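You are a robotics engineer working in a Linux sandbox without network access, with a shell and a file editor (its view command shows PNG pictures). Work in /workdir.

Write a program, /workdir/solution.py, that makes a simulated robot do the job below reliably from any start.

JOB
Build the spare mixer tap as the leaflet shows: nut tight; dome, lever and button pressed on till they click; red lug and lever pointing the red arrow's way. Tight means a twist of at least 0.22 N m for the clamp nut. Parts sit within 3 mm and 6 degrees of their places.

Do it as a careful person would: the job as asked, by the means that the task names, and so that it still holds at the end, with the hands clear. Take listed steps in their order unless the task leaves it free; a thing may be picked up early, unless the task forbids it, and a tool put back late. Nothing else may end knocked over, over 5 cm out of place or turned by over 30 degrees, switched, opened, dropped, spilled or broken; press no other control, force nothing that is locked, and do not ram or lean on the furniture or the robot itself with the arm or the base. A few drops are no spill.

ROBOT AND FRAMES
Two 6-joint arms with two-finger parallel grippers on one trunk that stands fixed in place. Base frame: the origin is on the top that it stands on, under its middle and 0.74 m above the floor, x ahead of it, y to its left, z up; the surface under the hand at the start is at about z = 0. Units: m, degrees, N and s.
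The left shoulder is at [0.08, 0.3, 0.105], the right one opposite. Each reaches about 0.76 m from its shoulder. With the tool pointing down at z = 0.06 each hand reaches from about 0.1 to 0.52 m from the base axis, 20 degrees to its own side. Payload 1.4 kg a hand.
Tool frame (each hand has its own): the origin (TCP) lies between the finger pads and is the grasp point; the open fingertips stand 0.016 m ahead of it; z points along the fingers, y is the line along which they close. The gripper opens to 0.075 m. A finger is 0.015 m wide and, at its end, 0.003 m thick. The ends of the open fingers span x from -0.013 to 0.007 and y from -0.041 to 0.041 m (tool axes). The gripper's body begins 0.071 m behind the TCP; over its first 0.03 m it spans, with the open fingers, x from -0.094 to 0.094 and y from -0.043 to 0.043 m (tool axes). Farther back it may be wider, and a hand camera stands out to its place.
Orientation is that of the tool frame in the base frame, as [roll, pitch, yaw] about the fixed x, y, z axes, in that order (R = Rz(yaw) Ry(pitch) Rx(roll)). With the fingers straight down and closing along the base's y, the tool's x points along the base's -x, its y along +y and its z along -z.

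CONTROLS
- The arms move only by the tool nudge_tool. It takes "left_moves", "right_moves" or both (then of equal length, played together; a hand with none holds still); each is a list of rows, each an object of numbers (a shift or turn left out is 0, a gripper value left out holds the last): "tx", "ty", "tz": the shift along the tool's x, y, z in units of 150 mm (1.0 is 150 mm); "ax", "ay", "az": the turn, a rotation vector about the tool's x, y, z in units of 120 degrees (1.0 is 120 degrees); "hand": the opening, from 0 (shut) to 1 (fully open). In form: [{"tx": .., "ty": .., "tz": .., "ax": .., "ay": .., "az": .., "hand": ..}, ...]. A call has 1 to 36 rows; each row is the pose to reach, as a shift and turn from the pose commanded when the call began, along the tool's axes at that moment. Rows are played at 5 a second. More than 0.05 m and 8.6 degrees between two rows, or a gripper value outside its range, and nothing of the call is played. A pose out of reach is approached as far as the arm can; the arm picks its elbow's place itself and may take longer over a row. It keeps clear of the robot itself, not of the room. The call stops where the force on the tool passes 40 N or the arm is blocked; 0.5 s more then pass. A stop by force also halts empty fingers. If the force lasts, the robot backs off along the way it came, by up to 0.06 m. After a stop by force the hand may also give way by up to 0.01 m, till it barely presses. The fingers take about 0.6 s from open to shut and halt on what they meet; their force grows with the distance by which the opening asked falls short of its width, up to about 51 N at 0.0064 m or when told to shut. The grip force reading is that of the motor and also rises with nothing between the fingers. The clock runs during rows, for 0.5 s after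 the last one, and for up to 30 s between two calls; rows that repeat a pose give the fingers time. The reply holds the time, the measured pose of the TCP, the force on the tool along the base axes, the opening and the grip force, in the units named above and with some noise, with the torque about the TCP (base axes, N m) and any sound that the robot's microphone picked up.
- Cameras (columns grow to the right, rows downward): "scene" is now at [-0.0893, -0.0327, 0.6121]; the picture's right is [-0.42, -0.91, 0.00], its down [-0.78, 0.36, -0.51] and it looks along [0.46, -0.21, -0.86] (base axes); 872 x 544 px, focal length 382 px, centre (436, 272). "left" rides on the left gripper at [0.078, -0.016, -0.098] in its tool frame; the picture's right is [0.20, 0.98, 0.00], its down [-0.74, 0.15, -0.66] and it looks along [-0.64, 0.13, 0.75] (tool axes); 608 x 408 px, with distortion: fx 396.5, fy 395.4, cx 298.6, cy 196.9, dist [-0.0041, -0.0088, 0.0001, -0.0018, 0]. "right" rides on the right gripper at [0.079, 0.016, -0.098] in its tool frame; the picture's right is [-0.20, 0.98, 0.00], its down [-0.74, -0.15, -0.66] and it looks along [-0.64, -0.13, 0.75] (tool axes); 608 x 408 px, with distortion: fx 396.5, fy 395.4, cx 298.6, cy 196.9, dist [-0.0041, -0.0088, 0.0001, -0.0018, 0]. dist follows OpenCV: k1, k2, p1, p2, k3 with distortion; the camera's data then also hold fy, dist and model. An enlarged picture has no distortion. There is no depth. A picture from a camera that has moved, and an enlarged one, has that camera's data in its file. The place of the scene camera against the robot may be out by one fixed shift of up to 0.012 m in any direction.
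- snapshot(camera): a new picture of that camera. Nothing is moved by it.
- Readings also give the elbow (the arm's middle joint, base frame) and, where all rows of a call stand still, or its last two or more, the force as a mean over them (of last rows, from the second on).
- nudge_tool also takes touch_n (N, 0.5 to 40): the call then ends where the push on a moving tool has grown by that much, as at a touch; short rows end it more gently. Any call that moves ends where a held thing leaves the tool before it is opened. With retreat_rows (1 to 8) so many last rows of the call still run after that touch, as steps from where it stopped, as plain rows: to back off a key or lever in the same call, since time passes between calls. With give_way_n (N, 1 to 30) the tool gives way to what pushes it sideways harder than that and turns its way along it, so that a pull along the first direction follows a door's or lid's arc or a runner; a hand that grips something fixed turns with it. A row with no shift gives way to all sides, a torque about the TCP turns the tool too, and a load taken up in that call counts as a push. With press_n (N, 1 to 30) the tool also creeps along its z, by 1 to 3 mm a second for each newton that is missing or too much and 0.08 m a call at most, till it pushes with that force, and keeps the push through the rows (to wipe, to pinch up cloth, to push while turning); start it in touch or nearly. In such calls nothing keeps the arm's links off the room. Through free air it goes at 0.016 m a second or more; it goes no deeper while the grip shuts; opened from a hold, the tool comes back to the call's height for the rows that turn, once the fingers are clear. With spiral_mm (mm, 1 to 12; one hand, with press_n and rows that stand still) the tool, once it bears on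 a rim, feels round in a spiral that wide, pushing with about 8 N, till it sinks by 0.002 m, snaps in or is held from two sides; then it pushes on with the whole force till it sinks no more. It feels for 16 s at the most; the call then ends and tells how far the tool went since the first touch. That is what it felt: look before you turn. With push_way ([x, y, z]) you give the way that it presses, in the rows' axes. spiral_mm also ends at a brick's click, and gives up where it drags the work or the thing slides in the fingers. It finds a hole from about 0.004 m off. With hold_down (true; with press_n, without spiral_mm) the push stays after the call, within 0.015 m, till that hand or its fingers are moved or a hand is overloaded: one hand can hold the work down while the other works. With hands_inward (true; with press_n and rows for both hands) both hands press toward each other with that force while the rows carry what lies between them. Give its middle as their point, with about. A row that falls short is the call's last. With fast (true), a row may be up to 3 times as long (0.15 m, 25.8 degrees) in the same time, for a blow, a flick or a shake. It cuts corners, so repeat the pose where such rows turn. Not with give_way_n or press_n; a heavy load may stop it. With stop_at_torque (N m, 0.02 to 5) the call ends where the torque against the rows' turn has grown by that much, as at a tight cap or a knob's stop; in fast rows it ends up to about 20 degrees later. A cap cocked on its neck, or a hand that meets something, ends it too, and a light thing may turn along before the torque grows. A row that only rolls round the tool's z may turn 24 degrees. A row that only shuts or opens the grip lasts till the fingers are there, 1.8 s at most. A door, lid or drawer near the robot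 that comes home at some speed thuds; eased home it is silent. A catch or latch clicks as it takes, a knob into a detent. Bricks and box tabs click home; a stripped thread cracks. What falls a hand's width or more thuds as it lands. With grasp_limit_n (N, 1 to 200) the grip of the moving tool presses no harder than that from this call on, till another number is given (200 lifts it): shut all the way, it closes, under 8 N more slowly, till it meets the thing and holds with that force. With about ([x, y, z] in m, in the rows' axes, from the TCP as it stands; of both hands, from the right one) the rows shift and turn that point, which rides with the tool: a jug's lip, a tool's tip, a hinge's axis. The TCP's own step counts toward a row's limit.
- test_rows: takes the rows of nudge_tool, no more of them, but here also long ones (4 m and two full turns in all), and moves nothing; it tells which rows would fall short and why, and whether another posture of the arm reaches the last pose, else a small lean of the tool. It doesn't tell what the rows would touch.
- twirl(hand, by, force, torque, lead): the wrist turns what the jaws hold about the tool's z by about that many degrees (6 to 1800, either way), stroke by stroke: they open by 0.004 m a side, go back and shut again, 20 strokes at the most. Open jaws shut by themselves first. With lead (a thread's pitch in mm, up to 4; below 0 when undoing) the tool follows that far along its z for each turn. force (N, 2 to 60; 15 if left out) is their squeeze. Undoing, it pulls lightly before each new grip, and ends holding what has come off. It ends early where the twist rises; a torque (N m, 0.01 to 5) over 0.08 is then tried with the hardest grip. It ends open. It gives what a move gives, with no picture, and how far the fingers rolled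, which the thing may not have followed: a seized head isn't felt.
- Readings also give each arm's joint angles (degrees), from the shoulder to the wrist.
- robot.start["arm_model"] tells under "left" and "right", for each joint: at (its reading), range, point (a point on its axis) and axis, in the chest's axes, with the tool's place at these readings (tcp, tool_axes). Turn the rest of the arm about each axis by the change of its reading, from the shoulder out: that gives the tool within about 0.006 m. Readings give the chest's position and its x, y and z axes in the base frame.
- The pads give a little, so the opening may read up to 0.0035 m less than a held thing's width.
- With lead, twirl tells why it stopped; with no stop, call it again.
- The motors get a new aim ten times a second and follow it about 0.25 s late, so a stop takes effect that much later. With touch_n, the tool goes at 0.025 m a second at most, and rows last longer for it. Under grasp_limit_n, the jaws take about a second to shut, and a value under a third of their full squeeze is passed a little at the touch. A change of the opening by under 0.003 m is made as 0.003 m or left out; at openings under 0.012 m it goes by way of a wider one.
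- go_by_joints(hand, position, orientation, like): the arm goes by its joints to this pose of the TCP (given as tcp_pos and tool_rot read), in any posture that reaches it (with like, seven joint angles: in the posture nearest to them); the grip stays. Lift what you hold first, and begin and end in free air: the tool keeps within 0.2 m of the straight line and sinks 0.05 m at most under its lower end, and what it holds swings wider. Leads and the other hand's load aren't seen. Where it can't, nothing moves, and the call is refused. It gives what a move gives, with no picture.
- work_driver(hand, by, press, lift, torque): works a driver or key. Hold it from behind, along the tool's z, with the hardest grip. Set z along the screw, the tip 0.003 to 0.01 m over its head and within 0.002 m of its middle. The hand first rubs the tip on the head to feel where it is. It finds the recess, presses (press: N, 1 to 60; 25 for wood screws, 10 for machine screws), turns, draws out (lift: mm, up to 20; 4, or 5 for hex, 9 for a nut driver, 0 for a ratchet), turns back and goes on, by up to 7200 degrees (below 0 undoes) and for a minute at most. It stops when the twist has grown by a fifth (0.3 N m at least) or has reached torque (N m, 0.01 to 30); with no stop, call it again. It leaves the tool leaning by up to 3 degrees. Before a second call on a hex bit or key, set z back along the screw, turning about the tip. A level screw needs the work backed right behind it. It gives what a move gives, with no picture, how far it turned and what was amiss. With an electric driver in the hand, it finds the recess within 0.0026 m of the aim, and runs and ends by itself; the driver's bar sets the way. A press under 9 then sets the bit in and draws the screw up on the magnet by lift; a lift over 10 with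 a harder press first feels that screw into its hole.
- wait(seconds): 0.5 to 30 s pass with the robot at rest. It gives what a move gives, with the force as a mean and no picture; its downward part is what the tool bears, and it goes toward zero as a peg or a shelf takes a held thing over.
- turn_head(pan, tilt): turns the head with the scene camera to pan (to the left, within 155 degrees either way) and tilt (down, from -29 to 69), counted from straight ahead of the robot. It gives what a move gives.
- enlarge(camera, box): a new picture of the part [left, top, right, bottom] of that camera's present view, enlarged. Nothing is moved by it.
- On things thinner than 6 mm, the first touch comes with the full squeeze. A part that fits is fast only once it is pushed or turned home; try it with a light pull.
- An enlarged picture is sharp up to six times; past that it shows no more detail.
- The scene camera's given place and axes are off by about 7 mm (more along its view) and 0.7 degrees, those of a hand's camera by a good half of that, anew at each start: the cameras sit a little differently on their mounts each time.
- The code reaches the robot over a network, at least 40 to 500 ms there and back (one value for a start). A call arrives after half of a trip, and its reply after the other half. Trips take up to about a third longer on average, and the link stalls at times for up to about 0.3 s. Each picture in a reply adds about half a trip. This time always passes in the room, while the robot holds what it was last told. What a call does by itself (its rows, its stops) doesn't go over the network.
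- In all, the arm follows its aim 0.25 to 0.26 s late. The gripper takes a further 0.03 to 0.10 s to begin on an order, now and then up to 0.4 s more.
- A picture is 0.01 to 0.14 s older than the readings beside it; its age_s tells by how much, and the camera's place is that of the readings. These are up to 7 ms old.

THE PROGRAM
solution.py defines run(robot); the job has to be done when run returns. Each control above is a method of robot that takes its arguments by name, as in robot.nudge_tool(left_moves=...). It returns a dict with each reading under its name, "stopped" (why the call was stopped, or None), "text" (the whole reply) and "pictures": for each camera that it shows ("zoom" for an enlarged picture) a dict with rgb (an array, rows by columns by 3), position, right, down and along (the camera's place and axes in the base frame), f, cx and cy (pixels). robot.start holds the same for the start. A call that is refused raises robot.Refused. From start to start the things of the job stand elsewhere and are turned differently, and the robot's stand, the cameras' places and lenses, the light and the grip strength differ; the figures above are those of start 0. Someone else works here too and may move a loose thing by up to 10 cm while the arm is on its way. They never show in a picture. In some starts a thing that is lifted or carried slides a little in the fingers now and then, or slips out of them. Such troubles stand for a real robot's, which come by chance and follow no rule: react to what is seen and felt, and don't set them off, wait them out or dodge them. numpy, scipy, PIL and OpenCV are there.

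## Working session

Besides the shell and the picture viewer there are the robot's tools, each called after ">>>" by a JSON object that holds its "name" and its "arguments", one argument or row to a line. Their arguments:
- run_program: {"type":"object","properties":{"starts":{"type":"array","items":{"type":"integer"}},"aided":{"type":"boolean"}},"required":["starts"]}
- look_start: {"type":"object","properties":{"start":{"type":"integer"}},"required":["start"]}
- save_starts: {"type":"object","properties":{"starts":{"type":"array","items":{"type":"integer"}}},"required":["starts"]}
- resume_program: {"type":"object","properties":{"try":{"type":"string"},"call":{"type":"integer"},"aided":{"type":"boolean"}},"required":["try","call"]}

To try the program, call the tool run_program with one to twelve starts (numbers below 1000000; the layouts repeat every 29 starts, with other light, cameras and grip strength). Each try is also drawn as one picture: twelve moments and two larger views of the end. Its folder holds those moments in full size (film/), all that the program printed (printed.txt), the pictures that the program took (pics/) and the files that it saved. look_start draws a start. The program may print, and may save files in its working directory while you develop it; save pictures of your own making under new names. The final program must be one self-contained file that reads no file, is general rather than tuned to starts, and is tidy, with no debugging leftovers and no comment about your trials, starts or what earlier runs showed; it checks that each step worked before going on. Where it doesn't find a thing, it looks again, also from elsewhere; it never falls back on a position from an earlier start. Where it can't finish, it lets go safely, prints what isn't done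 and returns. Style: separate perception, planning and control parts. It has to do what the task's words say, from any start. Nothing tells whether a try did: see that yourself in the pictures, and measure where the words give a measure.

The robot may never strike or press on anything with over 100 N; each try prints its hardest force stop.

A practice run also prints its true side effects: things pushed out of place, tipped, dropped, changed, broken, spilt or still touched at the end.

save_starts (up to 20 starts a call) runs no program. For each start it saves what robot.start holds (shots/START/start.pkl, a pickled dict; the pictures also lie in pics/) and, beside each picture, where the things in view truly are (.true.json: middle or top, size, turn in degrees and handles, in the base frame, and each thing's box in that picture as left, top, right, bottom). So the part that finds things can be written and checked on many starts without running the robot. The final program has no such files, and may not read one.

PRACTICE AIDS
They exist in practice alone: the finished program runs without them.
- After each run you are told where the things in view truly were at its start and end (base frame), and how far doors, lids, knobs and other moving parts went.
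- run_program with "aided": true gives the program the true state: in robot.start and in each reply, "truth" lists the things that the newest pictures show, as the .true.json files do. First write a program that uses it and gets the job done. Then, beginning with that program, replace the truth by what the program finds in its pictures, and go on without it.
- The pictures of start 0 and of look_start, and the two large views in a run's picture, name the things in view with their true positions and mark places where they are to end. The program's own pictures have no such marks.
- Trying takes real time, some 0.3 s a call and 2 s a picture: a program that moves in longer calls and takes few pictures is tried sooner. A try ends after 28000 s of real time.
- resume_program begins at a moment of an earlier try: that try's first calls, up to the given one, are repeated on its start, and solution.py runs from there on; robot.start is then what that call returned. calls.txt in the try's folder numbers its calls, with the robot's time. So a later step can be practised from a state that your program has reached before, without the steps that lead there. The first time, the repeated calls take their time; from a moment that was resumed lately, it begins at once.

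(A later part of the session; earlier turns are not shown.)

```bash
cd /workdir; cat src/e_locating.py; sed -n 1,260p src/f_planning.py
```

```text
# ======================================================================================
# PERCEPTION: exact poses of the fingers, the tap and the parts in a hand camera's view
# ======================================================================================

POST_MARK = shift(z=0.08)


def best_of(fits):
    return max(fits, key=lambda fit: fit.count * fit.support)


def find_mount(told, views):
    """Pose of a hand's camera in its tool frame, from (view, opening) pairs that show the fingers."""
    fingers = [(view, fingers_at(opening)) for view, opening in views]

    def scene(count):
        return lambda x: [(view, mesh, inv(moved(told, x))) for view, mesh in fingers[:count]]

    spread = [0.004] * 3 + [0.006] * 3
    rough = best_of(Fit(scene(1), spread, start=[0, 0, depth, 0, 0, 0]).slide(24).settle(12)
                    for depth in (-0.004, 0, 0.004))
    fine = Fit(scene(len(fingers)), spread, start=rough.x).settle(8)
    return moved(told, fine.x) if fine.support > 0.3 else told


def sight_board(view, board, blockers, rough):
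    """The board's pose in the camera's frame and the fit, where the camera's own pose is in doubt."""
    guess = inv(view.T) @ board.T

    def scene(x):
        return [(view, BOARD.mesh, twist(x) @ guess)]

    spread = [0.008] * 3 + [0.04] * 3
    fit = best_of(Fit(scene, spread, blockers, start=[0, 0, 0, 0, 0, roll]).slide(70 if rough else 30).settle(10)
                  for roll in ((-0.08, -0.04, 0, 0.04, 0.08) if rough else (-0.02, 0.02)))
    return twist(fit.x) @ guess, fit


def locate(view, mesh, T, spread, blockers, reach, turns_=(0,)):
    """Pose of a thing that lies within about reach of T, and the fit; turns_ are yaws to start from."""
    back = inv(view.T)
    pixels = reach * view.focal[0] / norm(T[:3, 3] - view.T[:3, 3])

    def scene(x):
        return [(view, mesh, back @ moved(T, x))]

    fit = best_of(Fit(scene, spread, blockers, start=[0, 0, 0, 0, 0, yaw]).slide(pixels).settle(max(6, pixels / 4))
                  for yaw in turns_)
    return moved(T, fit.x), fit


def surroundings(T, shape, reach):
    """Points that span the part of a thing near its axis, and some room round it."""
    near = shape.skin[np.linalg.norm(shape.skin[:, :2], axis=1) < 0.075]
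    return (apply(T, near)[:, None] + np.vstack([np.eye(3), -np.eye(3)]) * reach).reshape(-1, 3)


def locate_held(view, shape, held, mount, opening, reach, blockers=()):
    """Pose in the tool's frame of a part between the fingers, and the fit."""
    tool, pivot = inv(mount), pose(FINGERTIP * 0.6)
    pixels = reach * view.focal[0] / norm(mount[:3, 3])

    def pose_at(x):
        return pivot @ twist(x) @ inv(pivot) @ held

    def scene(x):
        return [(view, shape.mesh, tool @ pose_at(x))]

    spread, blockers = [reach / 2, 0.0005, reach / 2, 0.02, 0.12, 0.03], [(fingers_at(opening), tool), *blockers]
    fit = Fit(scene, spread, blockers).slide(pixels).settle(max(6, pixels / 2))
    if fit.support < 0.85:
        swings = (-0.2, -0.12, -0.06, 0.06, 0.12, 0.2) + ((-0.4, -0.3, 0.3, 0.4) if fit.support < 0.6 else ())
        fit = best_of([fit] + [Fit(scene, spread, blockers, start=[0, 0, 0, 0, swing, 0]).slide(pixels)
                               .settle(max(6, pixels / 2)) for swing in swings])
    return pose_at(fit.x), fit


def locate_fit(view, board, tap, height, shape, tool, held, opening, reach):
    """The board's pose and a held part's pose in the tool's frame, as they show together in one view;
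    the latter is None unless both are found."""
    back, mark = inv(view.T), board @ shift(z=height)
    pixels = reach * view.focal[0] / norm(mark[:3, 3] - view.T[:3, 3])

    def body(x):
        return tap, back @ moved(mark, x) @ shift(z=-height)

    def fit_tap(part):
        return Fit(lambda x: [(view, *body(x))], [0.3 * reach] * 3 + [0.003] * 3,
                   [(fingers_at(opening), back @ tool), (shape.mesh, back @ tool @ part)]
                   ).slide(pixels).settle(max(6, pixels / 2))

    tap_fit = fit_tap(held)
    found, part_fit = locate_held(view, shape, held, inv(tool) @ view.T, opening,
                                  reach * (3 if shape is SPOUT else 1), [body(tap_fit.x)])
    if norm(offset(held, found)[:3]) > 1.5 * MM:
        tap_fit = fit_tap(found)
    both = part_fit.support > 0.45 and tap_fit.support > 0.3
    return moved(mark, tap_fit.x) @ shift(z=-height), found if both else None


def locate_on_tap(view, board, tap, shape, homes, swing, blockers):
    """A part's pose in the board's frame, starting from each of several, and the share of its outline found."""
    back = inv(view.T)
    body = Fit(lambda x: [(view, tap, back @ shift(*x) @ board)], [0.0015] * 3,
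               blockers + [(shape.mesh, back @ board @ homes[0])]).slide(14).settle(6)
    where, found = back @ shift(*body.x) @ board, []
    for T in homes:
        fit = Fit(lambda x: [(view, shape.mesh, where @ moved(T, x))], [0.0004, 0.0004, 0.002, 0.015, 0.015, swing],
                  blockers + [(tap, where)]).settle(7)
        found.append((moved(T, fit.x), fit))
    return max(found, key=lambda pair: pair[1].count * pair[1].support)


# ======================================================================================
# PLANNING: the room and the free paths through it
# ======================================================================================

FAR = 0.05
ROBOT_SOLIDS = [disc(58, 0, 70), disc(30, 0, 700)]
SCENE_EYE = np.array([-0.09, -0.02, 0.61])
FOLDED = np.array([0, -30, 15, 70, 0, 0]) * DEG
PARKED = {"left": np.array([20, -40, 14, 15, 0, 0]) * DEG, "right": np.array([-20, -40, 14, 15, 0, 0]) * DEG}
FINGERTIP_BALLS = np.r_[(BALL_FINGER != 0) & (HAND_BALLS[:, 2] > -0.01), np.zeros(len(LINK_BALLS), bool)]


def other_side(side):
    return "left" if side == "right" else "right"


def distance(solids, points, radii=0.0):
    """Gap between each ball and the nearest solid, FAR at the most."""
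    flat = points.reshape(-1, 3).astype(np.float32)
    reach = FAR + np.max(radii)
    gaps = np.full(len(flat), reach, np.float32)
    if not len(flat):
        return gaps.reshape(points.shape[:-1])
    columns, low, high = flat.T.copy(), flat.min(0), flat.max(0)
    for T, half, rounding in solids:
        middle, size = T[:3, 3], np.abs(T[:3, :3]) @ half + reach
        if (middle + size < low).any() or (middle - size > high).any():
            continue
        near = np.flatnonzero(np.abs(columns[2] - middle[2]) < size[2])
        for axis in (1, 0):
            near = near[np.abs(columns[axis, near] - middle[axis]) < size[axis]]
        x, y, z = (np.abs((flat[near] - middle) @ T[:3, :3]) - (half - (rounding, rounding, 0))).T
        side = np.hypot(np.maximum(x, 0), np.maximum(y, 0)) + np.minimum(np.maximum(x, y), 0) - rounding
        gap = np.hypot(np.maximum(side, 0), np.maximum(z, 0)) + np.minimum(np.maximum(side, z), 0)
        gaps[near] = np.minimum(gaps[near], gap)
    return np.minimum(gaps.reshape(points.shape[:-1]) - radii, FAR)


class Thing:
    """A shape at a pose; fitted once it is part of the tap."""

    def __init__(self, shape, T, fitted=False):
        self.shape, self.T, self.fitted = shape, T, fitted

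    def solids(self):
        return placed(self.shape.solids, self.T)

    def middle(self):
        return apply(self.T, self.shape.middle)


class Room:
    """What is known to stand on the table, the mat's borders and the walls behind them, and the arms."""

    def __init__(self):
        self.things, self.walls, self.arms = [], [], {}
        self.board = self.mat = None

    def all(self, shape, fitted=False):
        return [thing for thing in self.things if thing.shape is shape and thing.fitted == fitted]

    def solids(self, without=(), fitted=True):
        return ROBOT_SOLIDS + self.walls + [solid for thing in self.things if thing not in without
                                            and (fitted or not thing.fitted) for solid in thing.solids()]

    def arm_solids(self, side, q):
        centres, radii = self.arms[side].balls(q, FULL_OPENING)
        chosen = np.r_[0, np.flatnonzero(BALL_FINGER < 0)[0], np.flatnonzero(radii > 0.02)]
        return [(pose(c), np.full(3, max(r, 0.04)), max(r, 0.04)) for c, r in zip(centres[chosen], radii[chosen])] \
            + placed([disc(55, -105, 40), block(-38, 38, -102, 102, -105, -95)], self.arms[side].base)

    def space(self, side, without=(), other=None):
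        """The free space of one arm, with the other one parked or at the given joints."""
        idle = other_side(side)
        others = self.arm_solids(idle, PARKED[idle] if other is None else other)
        return Space(self.arms[side], self.solids(without) + others, self.solids(without, fitted=False) + others)

    def tap_mesh(self, without=()):
        """The board with all that is fitted on it, in the board's frame."""
        return sum((thing.shape.mesh.at(inv(self.board.T) @ thing.T) for thing in self.things
                    if thing.fitted and thing is not self.board and thing not in without), BOARD.mesh)

    def move_board(self, T):
        change = T @ inv(self.board.T)
        for thing in self.things:
            if thing.fitted:
                thing.T = change @ thing.T

    def on_tap(self, T):
        return norm(T[:2, 3] - self.board.T[:2, 3]) < 0.012 and T[2, 3] > 0.03 and tilt_of(T) < 25 * DEG

    def lift(self, thing):
        """How far a thing has to be raised straight up before it is free."""
        if self.on_tap(thing.T):
            top = max(other.T[2, 3] + other.shape.top for other in self.things
                      if other.fitted and other.shape is not SPOUT)
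            return max(0.01, top + 0.008 - thing.T[2, 3])
        return 0.055 if thing.shape is SPOUT and tilt_of(thing.T) < 8 * DEG else 0.025


class Space:
    """Collision tests for one arm."""

    def __init__(self, arm, solids, loose):
        self.arm, self.loose = arm, loose
        self.solids = solids + placed([block(-38, 38, -102, 102, -105, -98)], arm.base)
        self.column = placed([disc(46, -105, 50)], arm.base)

    def gaps(self, q, opening):
        """Gap of each ball of hand and links to the room, the table and the arm's own column."""
        centres, radii = self.arm.balls(q, opening)
        gaps = np.minimum(distance(self.solids, centres, radii), centres[..., 2] - radii)
        hand = len(HAND_BALLS)
        wary = radii[:hand] + np.where(HAND_BALLS[:, 0] > 0.08, 0.018, 0)
        gaps[..., :hand] = np.minimum(gaps[..., :hand], distance(self.column, centres[..., :hand, :], wary))
        return gaps

    def load_gap(self, T, shape, solids=None):
        """Least gap of a shape at these poses."""
        return distance((self.solids if solids is None else solids) + self.column, carried(T, shape.skin)).min(-1)

    def crowding(self, q, opening):
        """Cost of standing at these joints: nothing in free air, infinite in collision."""
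        gaps = self.gaps(q, opening)
        cost = (np.clip(1 - gaps / np.where(FINGERTIP_BALLS, 0.005, 0.014), 0, 1) ** 2 *
                np.where(FINGERTIP_BALLS, 0.25, 1.5)).sum(-1)
        return np.where((gaps > np.where(FINGERTIP_BALLS, -0.0012, 0.002)).all(-1), cost, np.inf)

    def sight_gap(self, q, point):
        """How near the arm comes to the line from the scene camera to a point."""
        centres, radii = self.arm.balls(q, 0.03)
        way = unit(SCENE_EYE - point)
        along = np.maximum((centres - point) @ way, 0)
        return (np.linalg.norm(centres - point - along[..., None] * way, axis=-1) - radii).min(-1)

    def clearance(self, q, opening, load):
        gap = self.gaps(q, opening).min(-1)
        if load is not None:
            shape, held = load
            T = self.arm.tool(q) @ held
            gap = np.minimum(gap, np.minimum(self.load_gap(T, shape), carried(T, shape.skin)[..., 2].min(-1)))
        return gap

    def path(self, start, goal, opening, load=None, margin=0.022):
        """Corner points of a free way between two sets of joints, or None."""
        ends = np.array([start, goal])
        end_gaps, end_points = self.clearance(ends, opening, load), self.arm.tool(ends)[:, :3, 3]
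        least = min(0, self.arm.margin(ends).min()) - 1e-6

        def free(q):
            away = np.linalg.norm(self.arm.tool(q)[:, None, :3, 3] - end_points, axis=2)
            needed = np.minimum(margin, (0.7 * np.maximum(end_gaps, 0) + np.minimum(end_gaps, 0) + 0.2 * away).min(1))
            return (self.clearance(q, opening, load) >= needed - 0.0005) & (self.arm.margin(q) >= least)

        def passable(a, b):
            return free(np.linspace(a, b, 3 + int(np.abs(a - b).max() / 0.02))).all()

        if passable(start, goal):
            return [start, goal]
        chance = np.random.default_rng(0)
        for count, scatter in ((250, 0.25), (700, 0.5)):
            share = np.clip(chance.uniform(-0.4, 1.4, (count, 1)), 0, 1)
            size = scatter * chance.uniform(0.15, 1.2, (count, 1))
            nodes = start + share * (goal - start) + size * (chance.normal(size=(count, 6)) * (0.7, 1, 1, 1, 0.6, 1)
                                                             - (0, 0.6, 0.2, 0.2, 0, 0))
            nodes = nodes[self.arm.margin(nodes) > 2 * DEG]
            nodes = np.vstack([ends, nodes[free(nodes)][:160]])
            lengths = np.linalg.norm((nodes[:, None] - nodes) * (1.3, 1.3, 1, 0.7, 0.7, 0.5), axis=2) + 0.12
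            checked = set()
            for _ in range(400):
                before = dijkstra(lengths, indices=0, return_predecessors=True)[1]
                if before[1] < 0:
                    break
                chain = [1]
                while chain[-1]:
                    chain.append(before[chain[-1]])
                for a, b in zip(chain, chain[1:]):
                    if (a, b) not in checked and not passable(nodes[a], nodes[b]):
                        lengths[a, b] = lengths[b, a] = np.inf
                        break
                    checked.add((a, b))
                else:
                    return list(nodes[chain[::-1]])
        return self.path(start, goal, opening, load, margin / 2) if margin > 0.008 else None

    def posture_cost(self, stations, least=2 * DEG):
        """Cost of tool poses that follow each other: stations are (stack of poses, openings or None)."""
        joints = [self.arm.joints(T) for T, _ in stations]
        margin = np.min([self.arm.margin(q) for q in joints], axis=0)
        cost = np.where(margin > least, 3 * np.clip(1 - margin / (10 * DEG), 0, 1) ** 2, np.inf)
        cost += 0.3 * np.nan_to_num(joints[0][..., 5] / 2) ** 2
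        for q, (_, opening) in zip(joints, stations):
            if opening is not None:
                alive = np.isfinite(cost)
                cost[alive] += self.crowding(q[alive], np.broadcast_to(opening, cost.shape)[alive]) / 2
        return cost


def viewpoints(space, mark, near, far, margin, seed):
    """Sets of joints, in free air, at which the hand's camera sees a point from a distance in that range."""
    arm, chance, count = space.arm, np.random.default_rng(seed), 6000
    toward = mark - arm.base[:3, 3]
    R = (turns(2, math.atan2(toward[1], toward[0]) + chance.uniform(-1.3, 1.3, count))
         @ turns(1, -chance.uniform(-0.3, 0.8, count)) @ np.diag([-1.0, 1, -1]) @ turns(2, chance.normal(0, 0.3, count)))
    rays = unit(np.c_[chance.uniform(-0.3, 0.3, count), chance.uniform(-0.35, 0.0, count), np.ones(count)])
    T = np.tile(np.eye(4), (count, 1, 1))
    T[:, :3, :3] = R
    T[:, :3, 3] = mark - np.einsum("nij,nj->ni", R, apply(arm.mount, rays * chance.uniform(near, far, (count, 1))))
    q = arm.joints(T)
    q = q[arm.margin(q) > 4 * DEG][:600]
    return q[space.gaps(q, FULL_OPENING).min(1) > margin]


def next_board_view(space, board, start, seed):
    """Joints from which a view of the board tells most about the arm, for little travel."""
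    arm, mark = space.arm, (board.T @ POST_MARK)[:3, 3]
    q = viewpoints(space, mark, 0.17, 0.3, 0.045 if len(arm.sightings) < 2 else 0.025, seed)
    if not len(q):
        raise Trouble("the board cannot be seen from anywhere")
    rim = apply(board.T, BOARD.skin[np.abs(BOARD.skin[:, 2] - DECK * MM) < 1e-4])
    seen = carried(np.linalg.inv(arm.tool(q) @ arm.mount), rim)
    share = (np.abs(seen[..., :2]) < seen[..., 2:] * (0.72, 0.48)).all(-1).mean(1)
    known = arm.sensitivity(np.array([s[0] for s in arm.sightings]).reshape(-1, 6), mark).reshape(-1, len(arm.x))
    J = arm.sensitivity(q, mark)
    gain = np.linalg.slogdet(np.eye(len(arm.x)) + known.T @ known + J.transpose(0, 2, 1) @ J)[1]
    return q[np.argmax(gain - 0.8 * np.abs(q - start).max(1) + 12 * np.minimum(share, 0.75))]


# ======================================================================================
# PLANNING: the leaflet's steps, and the grasps with which each part gets home
# ======================================================================================

BACK_OFF = 0.045
HOVER = 0.007
PRESS_FORCES = (9, 14, 18, 22, 26, 30, 34)
LEANS = np.arange(-30, 46, 5) * DEG
HEADINGS = np.arange(0, 360, 10) * DEG


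def opened(width):
    return np.minimum(width + 0.016, FULL_OPENING)


def pinch(heading, lean, lowest, level, behind=0.0):
    """Tool pose whose fingers reach down to the height lowest and cross the part's axis at the height level,
    or as far behind it as given (millimetres)."""
    tip = lowest + 5.7 * abs(math.sin(lean))
    ahead = (level - tip) * math.tan(lean) - behind
    return turn_z(heading) @ shift(ahead * MM, 0, tip * MM) @ tool_axes(0, lean) @ pose(-FINGERTIP)


def lean_cost(lean):
    return ((lean - 12 * DEG) / (25 * DEG)) ** 2 * 0.7


class Grasps:
    """Tool poses in a part's frame, from rows of (pose, width in millimetres, cost, family, fit for fitting).
```

```bash
cd /workdir; sed -n 260,540p src/f_planning.py
```

```text
    Grasps of one family differ only by the part's own symmetry.
    """

    def __init__(self, shape, rows):
        T, width, cost, family, fits = (np.array(column) for column in zip(*rows))
        width, keep = width * MM, np.ones(len(T), bool)
        for opening, back, least in ((width + 0.002, 0, -0.0007), (opened(width), 0, 0.002),
                                     (opened(width), BACK_OFF / 2, 0.002), (opened(width), BACK_OFF, 0.002)):
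            gaps = distance(shape.solids, hand_ball_centres(T @ shift(z=-back), opening), HAND_BALLS[:, 3])
            keep &= (gaps > np.where(BALL_FINGER != 0, least, 0.006)).all(1)
        self.T, self.width, self.cost, self.fits = T[keep], width[keep], cost[keep], fits[keep]
        self.family = np.unique(family[keep], return_inverse=True)[1]
        self.first = np.unique(self.family, return_index=True)[1]


def round_grasps(width, lowest, level, symmetric=True, fits=True):
    return [(pinch(heading, lean, lowest, level), width, lean_cost(lean), 100 * i + (0 if symmetric else k), fits)
            for i, lean in enumerate(LEANS) for k, heading in enumerate(HEADINGS)]


def plate_grasps(width, depths):
    """Grasps across a long plate near its hole, from (lowest, cost) pairs."""
    choices = [(lean, behind, *depth) for lean in LEANS for behind in (-20, 0, 20, 35) for depth in depths]
    return [(pinch(heading, lean, lowest, 6, behind), width, lean_cost(lean) + abs(behind) / 40 + cost, k, True)
            for k, (lean, behind, lowest, cost) in enumerate(choices) for heading in (90 * DEG, 270 * DEG)]


def cartridge_grasps():
    """The cartridge is fitted by its stem; round its body it can only be moved."""
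    return round_grasps(28, 3, 15, symmetric=False, fits=False) + [
        (pinch(k * 90 * DEG, lean, 34, 46), 7.0 if k % 2 else 10.2, lean_cost(lean) + 0.3 * (1 - k % 2),
         100 * i + 50 + k, True) for i, lean in enumerate(LEANS) for k in range(4)]


def spout_grasps():
    """Grasps round the pipe; away from the point of balance the spout may droop in the fingers."""
    rows = [(shift(x * MM, 0, z * MM) @ turn_y(-40 * DEG) @ turn_x(roll * DEG) @ tool_axes(flip, lean * DEG)
             @ shift(x=2 * MM), width, cost + (lean / 50) ** 2)
            for x, z, width, cost in ((97, 81, 26, 0), (78, 64.7, 24.7, 0.5), (60, 49.4, 23.6, 1.5))
            for flip in (0, math.pi) for roll in range(-90, 91, 15) for lean in range(-45, 46, 15)]
    return [row + (k, True) for k, row in enumerate(rows)]


class Step:
    """One picture of the leaflet. Heights (millimetres) are those of the part's origin: where it meets the
    tap, where it has been led onto each narrow place, and where it comes to rest. A part that clicks on has
    a crown: the height of its top and the gap between the fingertips that press on it."""

    def __init__(self, shape, grasps, squeeze, yaws, heights, rest=np.eye(4), crown=None):
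        self.shape, self.grasps, self.squeeze = shape, Grasps(shape, grasps), squeeze
        self.yaws, self.rest, self.crown = np.array(yaws), rest, crown
        self.entry, *self.stages, self.home = np.array(heights) * MM
        self.keyed = len(yaws) < 3

    def targets(self, board):
        return np.array([board @ shift(z=self.home) @ turn_z(yaw) for yaw in self.yaws])


def leaflet_steps():
    ring = round_grasps(48, 0, 10.5)
    return [Step(GASKET, plate_grasps(56, ((-2.5, 0), (0, 1))), 20, (0, math.pi), (POST_TOP, 119, 100, 55, DECK)),
            Step(PLATE, plate_grasps(55, ((0, 0),)), 50, (0, math.pi), (POST_TOP, 119, 100, 56, 45)),
            Step(RING, ring, 16, HEADINGS, (POST_TOP, 119, 100, 62, 56)),
            Step(SPOUT, spout_grasps(), 60, HEADINGS, (POST_TOP, 119, 104, 70, 64),
                 rest=shift(z=12.3 * MM) @ turn_y(30 * DEG)),
            Step(RING, ring, 16, HEADINGS, (POST_TOP, 119, 105.2)),
            Step(CARTRIDGE, cartridge_grasps(), 30, (0,), (POST_TOP, 119, 109, 105)),
            Step(NUT, round_grasps(43, 3, 14), 35, HEADINGS, (156.5, 131, 121)),
            Step(DOME, round_grasps(50, 2, 13), 60, HEADINGS, (156.5, 138, 126, 114.5), crown=(25.7, 26)),
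            Step(LEVER, round_grasps(36, 2, 13, symmetric=False), 60, (0,), (156.5, 149, 141), crown=(22, 16)),
            Step(BUTTON, round_grasps(17, 0, 9), 60, HEADINGS, (168.5, 163), crown=(10.5, 0))]


def taking_costs(space, T, lift, grasps, chosen):
    """Cost of taking (or setting down) a thing at pose T with each chosen grasp."""
    at, width = T @ grasps.T[chosen], grasps.width[chosen]
    return space.posture_cost([(at, opened(width)), (at @ shift(z=-BACK_OFF / 2), opened(width)),
                               (at @ shift(z=-BACK_OFF), opened(width)), (raised(at, lift), width)])


def fitting_costs(space, step, board, grips, widths, least=3.5 * DEG):
    """Cost of fitting a part held by each grip (tool in the part's frame), for each of the step's yaws."""
    targets, rise = step.targets(board), step.entry + HOVER - step.home
    gap = np.minimum(space.load_gap(targets, step.shape, space.loose),
                     space.load_gap(raised(targets, rise), step.shape, space.loose))
    at, width = targets[None] @ grips[:, None], widths[:, None]
    low = raised(at, 0.003 * (step.shape is GASKET))
    cost = space.posture_cost([(low, opened(width)), (raised(at, rise), width), (raised(at, rise / 2), width),
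                               (low @ shift(z=-BACK_OFF), opened(width))], least)
    cost += np.where(gap > 0.004, 2 * np.clip(1 - gap / 0.04, 0, 1) ** 2, np.inf)
    if step.shape is SPOUT:
        alive = np.isfinite(cost)
        gap = space.sight_gap(space.arm.joints(raised(at[alive], rise)), apply(board, (0, 0, step.entry + 0.03)))
        cost[alive] += np.where(gap > 0.015, 2 * np.clip(1 - gap / 0.05, 0, 1), np.inf)
        cost += 0.4 * np.abs(wrap(step.yaws))
    return cost


def family_costs(space, step, board):
    """Cost of fitting the part with a grasp of each family."""
    grasps = step.grasps
    costs, first = np.full(len(grasps.first), np.inf), grasps.first[grasps.fits[grasps.first]]
    costs[grasps.family[first]] = fitting_costs(space, step, board, grasps.T[first], grasps.width[first]).min(1)
    return costs


def free_spots(room, thing, rest, yaws):
    """Poses on the mat at which the thing could be set down, and how cramped each is."""
    spots = np.array([shift(x, y) @ turn_z(yaw) @ rest for x in np.arange(0.12, 0.55, 0.035)
                      for y in np.arange(-0.65, 0.65, 0.035) for yaw in yaws])
    skins = carried(spots, thing.shape.skin)
    bases = [solid for arm in room.arms.values() for solid in placed([block(-50, 50, -105, 105, -105, 50)], arm.base)]
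    gap = distance(room.solids([thing]) + bases, skins).min(1)
    on_mat = (skins[:, :, :2] @ room.mat[:, :2].T + room.mat[:, 2] < -0.03).all((1, 2))
    keep = (gap > 0.012) & on_mat
    return spots[keep], 2 * (1 - gap[keep] / FAR) ** 2


class Carry:
    """Which arm takes a part with which grasp, and the spot at which it is set down if it can't go home at once."""

    def __init__(self, cost, side, grasp, spot=None):
        self.cost, self.side, self.grasp, self.spot = cost, side, grasp, spot


def plan_carry(room, thing, step, fines):
    """The cheapest way home for a part, at once or by way of the mat; fines add to the cost of each arm's grasps."""
    grasps, spaces, takes, fits, plans = step.grasps, {}, {}, {}, []
    for side in room.arms:
        spaces[side] = space = room.space(side, [thing])
        takes[side] = grasps.cost + fines[side] + taking_costs(space, thing.T, room.lift(thing), grasps, slice(None))
        fits[side] = family_costs(space, step, room.board.T)
        total = takes[side] + fits[side][grasps.family]
        plans.append(Carry(total.min(), side, int(total.argmin())))
    if min(plan.cost for plan in plans) > 5.5 + min(fit.min() for fit in fits.values()):
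        plans += plan_relays(room, thing, step, spaces, takes, fits)
    return min(plans, key=lambda plan: plan.cost)


def plan_relays(room, thing, step, spaces, takes, fits):
    """Carries to spots on the mat from which the part can be taken anew and fitted."""
    grasps = step.grasps
    spots, cramped = free_spots(room, thing, step.rest, HEADINGS[::3] if step.keyed or step.shape is SPOUT else [0])
    depth = np.minimum(0, (hand_ball_centres(step.rest @ grasps.T, opened(grasps.width))[..., 2] - HAND_BALLS[:, 3]).min(1))
    legs = []
    for setting_down in (True, False):
        options = {}
        for side, space in spaces.items():
            if setting_down:
                by_family = np.full(len(grasps.first), np.inf)
                np.minimum.at(by_family, grasps.family, takes[side])
            else:
                by_family = fits[side] + grasps.cost[grasps.first]
            cost = np.where(depth < -0.0012, np.inf, by_family[grasps.family])
            usable = np.flatnonzero(cost < cost.min() + 3) if np.isfinite(cost.min()) else []
            if len(usable):
                chosen = usable[::math.ceil(len(usable) / 47)]
                at = spots[:, None] @ grasps.T[chosen]
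                reach = space.posture_cost([(at, None), (raised(at, 0.03), None)])
                options[side] = chosen, cost[chosen], (reach + cost[chosen]).min(1)
        if not options:
            return []
        legs.append(options)
    hopes = cramped + sum(np.min([hope for _, _, hope in options.values()], axis=0) for options in legs)
    hopes += np.linalg.norm(spots[:, :2, 3] - thing.T[:2, 3], axis=1)
    plans = []
    for k in np.argsort(hopes)[:min(150, np.isfinite(hopes).sum())]:
        if plans and min(plan.cost for plan in plans) < hopes[k] + 3.0:
            break
        best = []
        for options in legs:
            costs = [(cost + taking_costs(spaces[side], spots[k], 0.025, grasps, chosen), side, chosen)
                     for side, (chosen, cost, _) in options.items()]
            best.append(min((c.min(), side, chosen[c.argmin()]) for c, side, chosen in costs))
        (down, side, grasp), (up, _, _) = best
        kin = np.flatnonzero(grasps.family == grasps.family[grasp])
        taken = kin[takes[side][kin].argmin()]
        plans.append(Carry(down + up + cramped[k] + 2.0, side, int(taken),
                           spots[k] @ grasps.T[grasp] @ inv(grasps.T[taken])))
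    return plans


def plan_put_down(room, space, thing, step, grip, width):
    """A pose on the mat at which the thing can be set down as it is held."""
    spots, cost = free_spots(room, thing, step.rest, HEADINGS[::3])
    cost += 8 * np.abs(np.linalg.norm(spots[:, :2, 3] - space.arm.base[:2, 3], axis=1) - 0.3) \
        + 3 * np.abs(spots[:, 1, 3]) + space.posture_cost([(spots @ grip, None)])
    best = np.argsort(cost)[:400]
    at = spots[best] @ grip
    cost = cost[best] + space.posture_cost([(raised(at, 0.003), opened(width)), (raised(at, 0.025), width),
                                            (at @ shift(z=-BACK_OFF), opened(width))])
    if not np.isfinite(cost).any():
        raise Trouble(f"there is no place for the {thing.shape.name}")
    return spots[best[cost.argmin()]]


def leading_run(cost, q):
    """For each row of poses along an arc: how many of them, from the first on, can be passed without a jump."""
    smooth = np.nan_to_num(np.abs(np.diff(q, axis=1, prepend=q[:, :1])).max(-1), nan=9.0) < 25 * DEG
    return np.cumprod(np.isfinite(cost) & smooth, axis=1).sum(1)


def plan_stroke(space, T, grasps):
    """For the nut at pose T: the grasp at which the best clockwise stroke begins, and that stroke's angle."""
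    at = T @ grasps.T
    cost = space.posture_cost([(at, opened(grasps.width)), (raised(at, -0.005), opened(grasps.width))], 4 * DEG)
    ends = cost + space.posture_cost([(at @ shift(z=-BACK_OFF), opened(grasps.width))])
    start = np.arange(len(at))
    arcs = start[:, None] - start[:, None] % len(HEADINGS) + (start[:, None] - np.arange(19)) % len(HEADINGS)
    count = leading_run(ends[arcs], space.arm.joints(at)[arcs])
    merit = np.where(np.arange(19) < count[:, None], np.arange(19) - 2 * np.maximum.accumulate(cost[arcs], axis=1), -99)
    grasp, steps = np.unravel_index(np.argmax(merit - grasps.cost[:, None]), merit.shape)
    return int(grasp), steps * 10 * DEG


def swivel_arcs(room, spout, yaw):
    """The spout's poses along each free way round from where it points to that yaw, the shorter first."""
    now = yaw_of(inv(room.board.T) @ spout.T)
    short = wrap(yaw - now)
    solids = room.solids(fitted=False) + [solid for side in room.arms for solid in room.arm_solids(side, PARKED[side])]
    for angle in (short, short - math.copysign(2 * math.pi, short)):
        arc = np.array([room.board.T @ shift(z=spout.T[2, 3]) @ turn_z(now + a)
                        for a in np.linspace(0, angle, 2 + int(abs(angle) / (8 * DEG)))])
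        gaps = distance(solids, carried(arc, SPOUT.skin)).min(1)
        if gaps.min() >= min(0.012, gaps[0] - 0.002, gaps[-1] - 0.002):
            yield arc


def plan_swivel(space, arc, grips, widths, costs):
    """The grip that takes the spout farthest along an arc: (merit, grip, number of the arc's poses passed)."""
    at, width = arc[None] @ grips[:, None], widths[:, None]
    cost = space.posture_cost([(at, opened(width))], 3 * DEG)
    count = leading_run(cost, space.arm.joints(at))
    ends = np.full(cost.shape, np.inf)
    alive = np.arange(len(arc)) < count[:, None]
    ends[alive] = space.posture_cost([(at[alive] @ shift(z=-BACK_OFF), np.broadcast_to(opened(width), cost.shape)[alive])])
    merit = np.arange(len(arc)) + 4 * (np.arange(len(arc)) == len(arc) - 1) \
        - np.maximum.accumulate(cost, axis=1) - ends - ends[:, :1] - costs[:, None]
    merit[:, 0] = -np.inf
    grip, last = np.unravel_index(np.argmax(merit), merit.shape)
    return merit[grip, last], int(grip), int(last) + 1


def hindrance(room, spout, yaw, steps):
    """How much harder than usual these steps are while the spout points along that yaw."""
    before, total = spout.T, 0.0
    spout.T = room.board.T @ shift(z=before[2, 3]) @ turn_z(yaw)
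    for step in steps:
        grasps, spaces = step.grasps, [room.space(side) for side in room.arms]
        costs = [min((family_costs(space, step, room.board.T) + grasps.cost[grasps.first]).min() for space in spaces)]
        if step.shape is NUT:
            span = max(plan_stroke(space, room.board.T @ shift(z=step.home), grasps)[1] for space in spaces)
            costs[0] += 2 * max(0, 100 * DEG / (span + 1e-6) - 1)
        for thing in room.all(step.shape):
            costs.append(min((taking_costs(room.space(side, [thing]), thing.T, room.lift(thing), grasps, slice(None))
                              + grasps.cost).min() for side in room.arms))
        total += np.clip(np.array(costs) - 2.0, 0, 20).sum()
    spout.T = before
    return total


def best_spout_yaw(room, spout, steps):
    """Where the spout should point during these steps: the arrow's way, unless it is in the hands' way there."""
    best = hindrance(room, spout, 0.0, steps), 0.0
    for yaw in np.array([30, -30, 60, -60, 90, -90, 120, -120]) * DEG:
        trouble = 3.0 + 0.5 * abs(yaw)
        if trouble < best[0] and next(swivel_arcs(room, spout, yaw), None) is not None:
            best = min(best, (trouble + hindrance(room, spout, yaw, steps), yaw))
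    return best[1]


def plan_press(space, T, step):
    """Cost and tool pose for pressing a part at pose T down with the fingertips on its top."""
    height, gap = step.crown
    poses = T @ np.array([pinch(heading, lean, height, height) for lean in LEANS for heading in HEADINGS])
    cost = space.posture_cost([(raised(poses, 0.003), gap * MM), (raised(poses, 0.025), gap * MM)])
    strained = (lambda q: q + strain(q, np.r_[-PRESS_FORCES[-1] * UP, 0, 0, 0]))(space.arm.joints(poses))
    cost += np.where(joint_margin(strained) > 0, 0, 6) + np.repeat((LEANS / (25 * DEG)) ** 2, len(HEADINGS))
    return cost.min(), poses[cost.argmin()]
```

```bash
cd /workdir; cat src/g_control.py src/i_survey.py
```

```text
# ======================================================================================
# CONTROL: the robot's calls, and moving one hand along joint paths
# ======================================================================================

ROW_KEYS = ("tx", "ty", "tz", "ax", "ay", "az")
ROW_UNITS = np.array([0.15] * 3 + [120 * DEG] * 3)
ROW_SHIFT, ROW_TURN, ROWS_PER_CALL = 0.04, 7.2 * DEG, 24
FRICTION_LAG = np.array([0.15, 0.24, 0.22, 0.22, 0.22, 0.22]) * DEG


class Trouble(Exception):
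    """A step did not work out."""


class Stopped(Trouble):
    """The robot ended a move early."""


class Missing(Trouble):
    """A thing is not where it was."""


class Awkward(Trouble):
    """A part lies badly in the fingers."""


class Rig:
    """The robot, with its newest readings and the number of clicks heard."""

    def __init__(self, robot):
        self.robot, self.readings, self.clicks, self.hands = robot, dict(robot.start), 0, []
        self.lenses = {name: View(picture) for name, picture in robot.start["pictures"].items()}

    def call(self, name, **arguments):
        try:
            reply = getattr(self.robot, name)(**arguments)
        except self.robot.Refused as refusal:
            raise Trouble(f"{name} was refused: {refusal}")
        self.readings.update(reply)
        heard = reply["text"].partition("heard:")[2].partition("\n")[0]
        self.clicks += "snap" in heard or "click" in heard
        return reply

    def picture(self, camera, around=None):
        """A new view, enlarged round some points in the camera's frame if they are given."""
        if around is None:
            return View(self.call("snapshot", camera=camera)["pictures"][camera])
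        lens = self.lenses[camera]
        size = np.array([lens.width, lens.height], float)
        uv = np.clip(lens.pixels(around.reshape(-1, 3)), 0, size)
        half = size / 2 * np.clip((np.ptp(uv, axis=0) / size).max(), 1 / 6, 1)
        middle = np.clip((uv.min(0) + uv.max(0)) / 2, half, size - half)
        box_ = [int(round(v)) for v in (*(middle - half), *(middle + half))]
        return View(self.call("enlarge", camera=camera, box=box_)["pictures"]["zoom"])


class Head:
    """The scene camera; error is how it truly sits against its told pose."""

    def __init__(self, rig):
        self.rig, self.error, self.angles = rig, np.eye(4), None
        self.told = rig.lenses["scene"].told

    def camera(self):
        return self.told @ self.error

    def turn(self, pan, tilt):
        """Turns to these degrees, and gives the whole view."""
        if self.angles != (pan, tilt):
            self.rig.call("turn_head", pan=pan, tilt=tilt)
            self.angles = pan, tilt
        return self.picture()

    def picture(self, around=None):
        """A new view, enlarged round some points in the base frame."""
        view = self.rig.picture("scene", None if around is None else apply(inv(self.camera()), around))
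        self.told = view.told
        view.T = self.camera()
        return view


class Hand:
    """Moves one arm. Joints are as the robot reads them; poses are true ones, by the arm's model.
    load is the thing in the fingers, held its pose in the tool's frame and width the opening when it was taken."""

    def __init__(self, rig, side):
        self.rig, self.side = rig, side
        self.arm = ArmModel(side, inv(self.read_pose()) @ rig.lenses[side].told)
        self.load = self.held = self.width = None
        self.resume()
        rig.hands.append(self)

    def resume(self):
        """Takes the measured pose as the commanded one, as the robot does after a stop."""
        self.aim, self.goal, self.trim, self.push = self.read_pose(), self.q(), np.zeros(6), np.zeros(6)
        self.doubt = 2 * self.scatter()

    def scatter(self):
        """Covariance of the pose at which friction lets the tool come to rest."""
        J = jacobian(self.goal, np.zeros(3)) * FRICTION_LAG[:, None]
        return J.T @ J + np.diag([0.4 * MM] * 3 + [0.001] * 3) ** 2

    def check_aim(self):
        """The commanded pose is known only as a sum of rows; each miss in free air corrects it a little."""
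        base, scatter = ARM_BASES[self.side], self.scatter()
        gain = self.doubt @ np.linalg.inv(self.doubt + scatter)
        miss = untwist(forward(self.q())[0] @ inv(forward(self.goal)[0]))
        self.aim = base @ twist(gain @ miss) @ inv(base) @ self.aim
        self.doubt += 0.04 * scatter - gain @ self.doubt

    def reading(self, name):
        return np.array(self.rig.readings[f"{self.side}_{name}"], float)

    def read_pose(self):
        return pose(self.reading("tcp_pos"),
                    Rotation.from_euler("xyz", self.reading("tool_rot"), degrees=True).as_matrix())

    def q(self):
        return inverse(inv(ARM_BASES[self.side]) @ self.read_pose(), stretch=True)

    def tool(self):
        return self.arm.tool(self.q())

    def camera(self):
        return self.tool() @ self.arm.mount

    def opening(self):
        return float(self.reading("opening"))

    def picture(self, around=None):
        """A new view from the hand's camera, enlarged round some points in the base frame."""
        view = self.rig.picture(self.side, None if around is None else apply(inv(self.camera()), around))
        view.T = self.camera()
        return view

    def nudge(self, poses, opening=None, **options):
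        """One call through commanded poses."""
        rows = [dict(zip(ROW_KEYS, map(float, untwist(inv(self.aim) @ T) / ROW_UNITS))) for T in poses]
        if opening is not None:
            for row in rows:
                row["hand"] = float(np.clip(opening / FULL_OPENING, 0, 1))
        reply = self.rig.call("nudge_tool", **{f"{self.side}_moves": rows}, **options)
        self.aim, why = poses[-1], reply["stopped"] or ("out of reach" in reply["text"] and "out of reach")
        if why:
            for hand in self.rig.hands:
                hand.resume()
        if self.load is not None and self.opening() < self.width - min(0.004, self.width / 2):
            thing, self.load = self.load, None
            raise Missing(f"the {thing.shape.name} slipped out of the fingers")
        if why:
            raise Stopped(f"the {self.side} arm was stopped: {why}")

    def command(self, q, push):
        """Joints to ask for so that the soft arm stands at q, bears its load and exerts the push
        (force and torque at the tool's origin, along the base's axes)."""
        if self.load is not None:
            lift = self.load.shape.weight * UP
            lever = self.arm.tool(q)[:3, :3] @ apply(self.held, self.load.shape.balance)
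            push = push + np.r_[lift, np.cross(lever, lift)]
        return q + self.trim + strain(q + self.arm.zeros, push)

    def follow(self, path, push=0.0, pace=1.0, hold=0, opening=None, **options):
        """Glides through a dense path of joints while the push changes evenly to the one given."""
        if np.isnan(path).any():
            raise Trouble("a pose is out of reach")
        pushes = np.linspace(self.push, push + np.zeros(6), len(path) + 1)[1:]
        commands = []
        for q, step, wrench in zip(path, np.diff(path, axis=0, prepend=self.goal[None]), pushes):
            self.trim += (FRICTION_LAG * np.sign(step) - self.trim) * (1 - np.exp(-np.abs(step) / (0.5 * DEG)))
            commands.append(self.command(q, wrench))
        commands = np.array(commands)
        T = np.concatenate([[inv(ARM_BASES[self.side]) @ self.aim], forward(commands)[0]])
        commands = np.vstack([inverse(T[0], stretch=True), commands])
        turn = Rotation.from_matrix(T[1:, :3, :3] @ T[:-1, :3, :3].transpose(0, 2, 1)).magnitude()
        effort = np.maximum(np.linalg.norm(np.diff(T[:, :3, 3], axis=0), axis=1) / ROW_SHIFT, turn / ROW_TURN) / pace
        effort = np.r_[0, np.cumsum(effort + 1e-9)]
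        count = math.ceil(effort[-1] + 1.6) if effort[-1] > 0.4 else 1
        speeds = np.minimum(1, np.minimum(0.5 * (np.arange(count) + 1), 0.3 * (count - np.arange(count))))
        marks = np.r_[np.cumsum(speeds) / speeds.sum(), np.ones(hold)] * effort[-1]
        poses = ARM_BASES[self.side] @ forward(np.array([np.interp(marks, effort, c) for c in commands.T]).T)[0]
        self.goal, self.push = path[-1], pushes[-1]
        for chunk in np.array_split(poses, math.ceil(len(poses) / ROWS_PER_CALL)):
            self.nudge(chunk, opening, **options)

    def through(self, corners, **options):
        self.follow(np.vstack([np.linspace(a, b, 25) for a, b in zip(corners, corners[1:])]), hold=1, **options)
        self.check_aim()

    def line(self, *targets, **options):
        """Moves the tool along straight lines through true poses."""
        stops = [self.arm.tool(self.goal), *targets]
        poses = [moved(A, share * offset(A, B)) for A, B in zip(stops, targets) for share in np.linspace(0, 1, 12)]
        self.follow(self.arm.joints(np.array(poses)), **options)

    def miss(self, point=np.zeros(3)):
        """How far a point of the tool, and the tool's axes, are from where they should be."""
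        return offset(self.tool() @ pose(point), self.arm.tool(self.goal) @ pose(point))

    def settle(self, within, upright, point=FINGERTIP, tries=3):
        """Closes in on the goal in free air till a point of the tool is within a distance of it, level and upright."""
        for _ in range(tries):
            miss = self.miss(point)
            if max(norm(miss[:2]), 0.04 * norm(miss[3:])) < within and abs(miss[2]) < upright:
                break
            miss[2] *= abs(miss[2]) > upright / 2
            wanted = moved(self.tool() @ pose(point), miss) @ pose(-point)
            self.trim = np.clip(self.trim + np.nan_to_num(self.arm.joints(wanted) - self.q()), -1.5 * DEG, 1.5 * DEG)
            self.follow(self.goal[None], self.push, hold=1)

    def pressing(self, force, point, torque=(0, 0, 0)):
        """The push with which the hand exerts a force at a point, and a torque."""
        return np.r_[force, np.cross(point - self.arm.tool(self.goal)[:3, 3], force) + torque]

    def fingers(self, opening, squeeze=None):
        """Opens or shuts the grip where it is."""
        options = {} if squeeze is None else {"grasp_limit_n": squeeze}
        self.nudge([self.aim], opening, **options)
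        return self.opening()


# ======================================================================================
# PERCEPTION: keeping the room up to date with the scene camera
# ======================================================================================

AHEAD = (-10, 57)


class Surveyor:
    """Finds the things on the mat and measures those on the tap, while the arms are parked."""

    def __init__(self, worker):
        self.worker, self.room, self.head = worker, worker.room, worker.head

    def face_board(self):
        if self.head.angles != AHEAD:
            self.head.turn(*AHEAD)

    def blockers(self, view, without=()):
        back = inv(view.T)
        return [(thing.shape.mesh, back @ thing.T) for thing in self.room.things if thing not in without]

    def inspect(self, thing, step):
        """Measures a part on the tap and puts its pose right; tells whether it is there at all."""
        board, shape = self.room.board.T, step.shape
        self.face_board()
        yaw = yaw_of(inv(board) @ thing.T)
        yaw = step.yaws[np.abs(wrap(step.yaws - yaw)).argmin()] if step.keyed else yaw
        rises = np.arange(-0.004 * (shape is NUT), min(step.entry - step.home, 0.03) + 0.002, 0.004)
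        homes = [shift(z=step.home + rise) @ turn_z(yaw) for rise in rises]
        view = self.head.picture(np.vstack([apply(board @ T, shape.skin) + 0.012 * way
                                            for T in (homes[0], homes[-1]) for way in CORNERS]))
        swing = {SPOUT: 0.15, CARTRIDGE: 0.06, LEVER: 0.06, GASKET: 0.02, PLATE: 0.02}.get(shape, 1e-4)
        T, fit = locate_on_tap(view, board, self.room.tap_mesh([thing]), shape, homes, swing, [])
        if fit.support > 0.4:
            thing.T = board @ T
        return fit.support > 0.4
```

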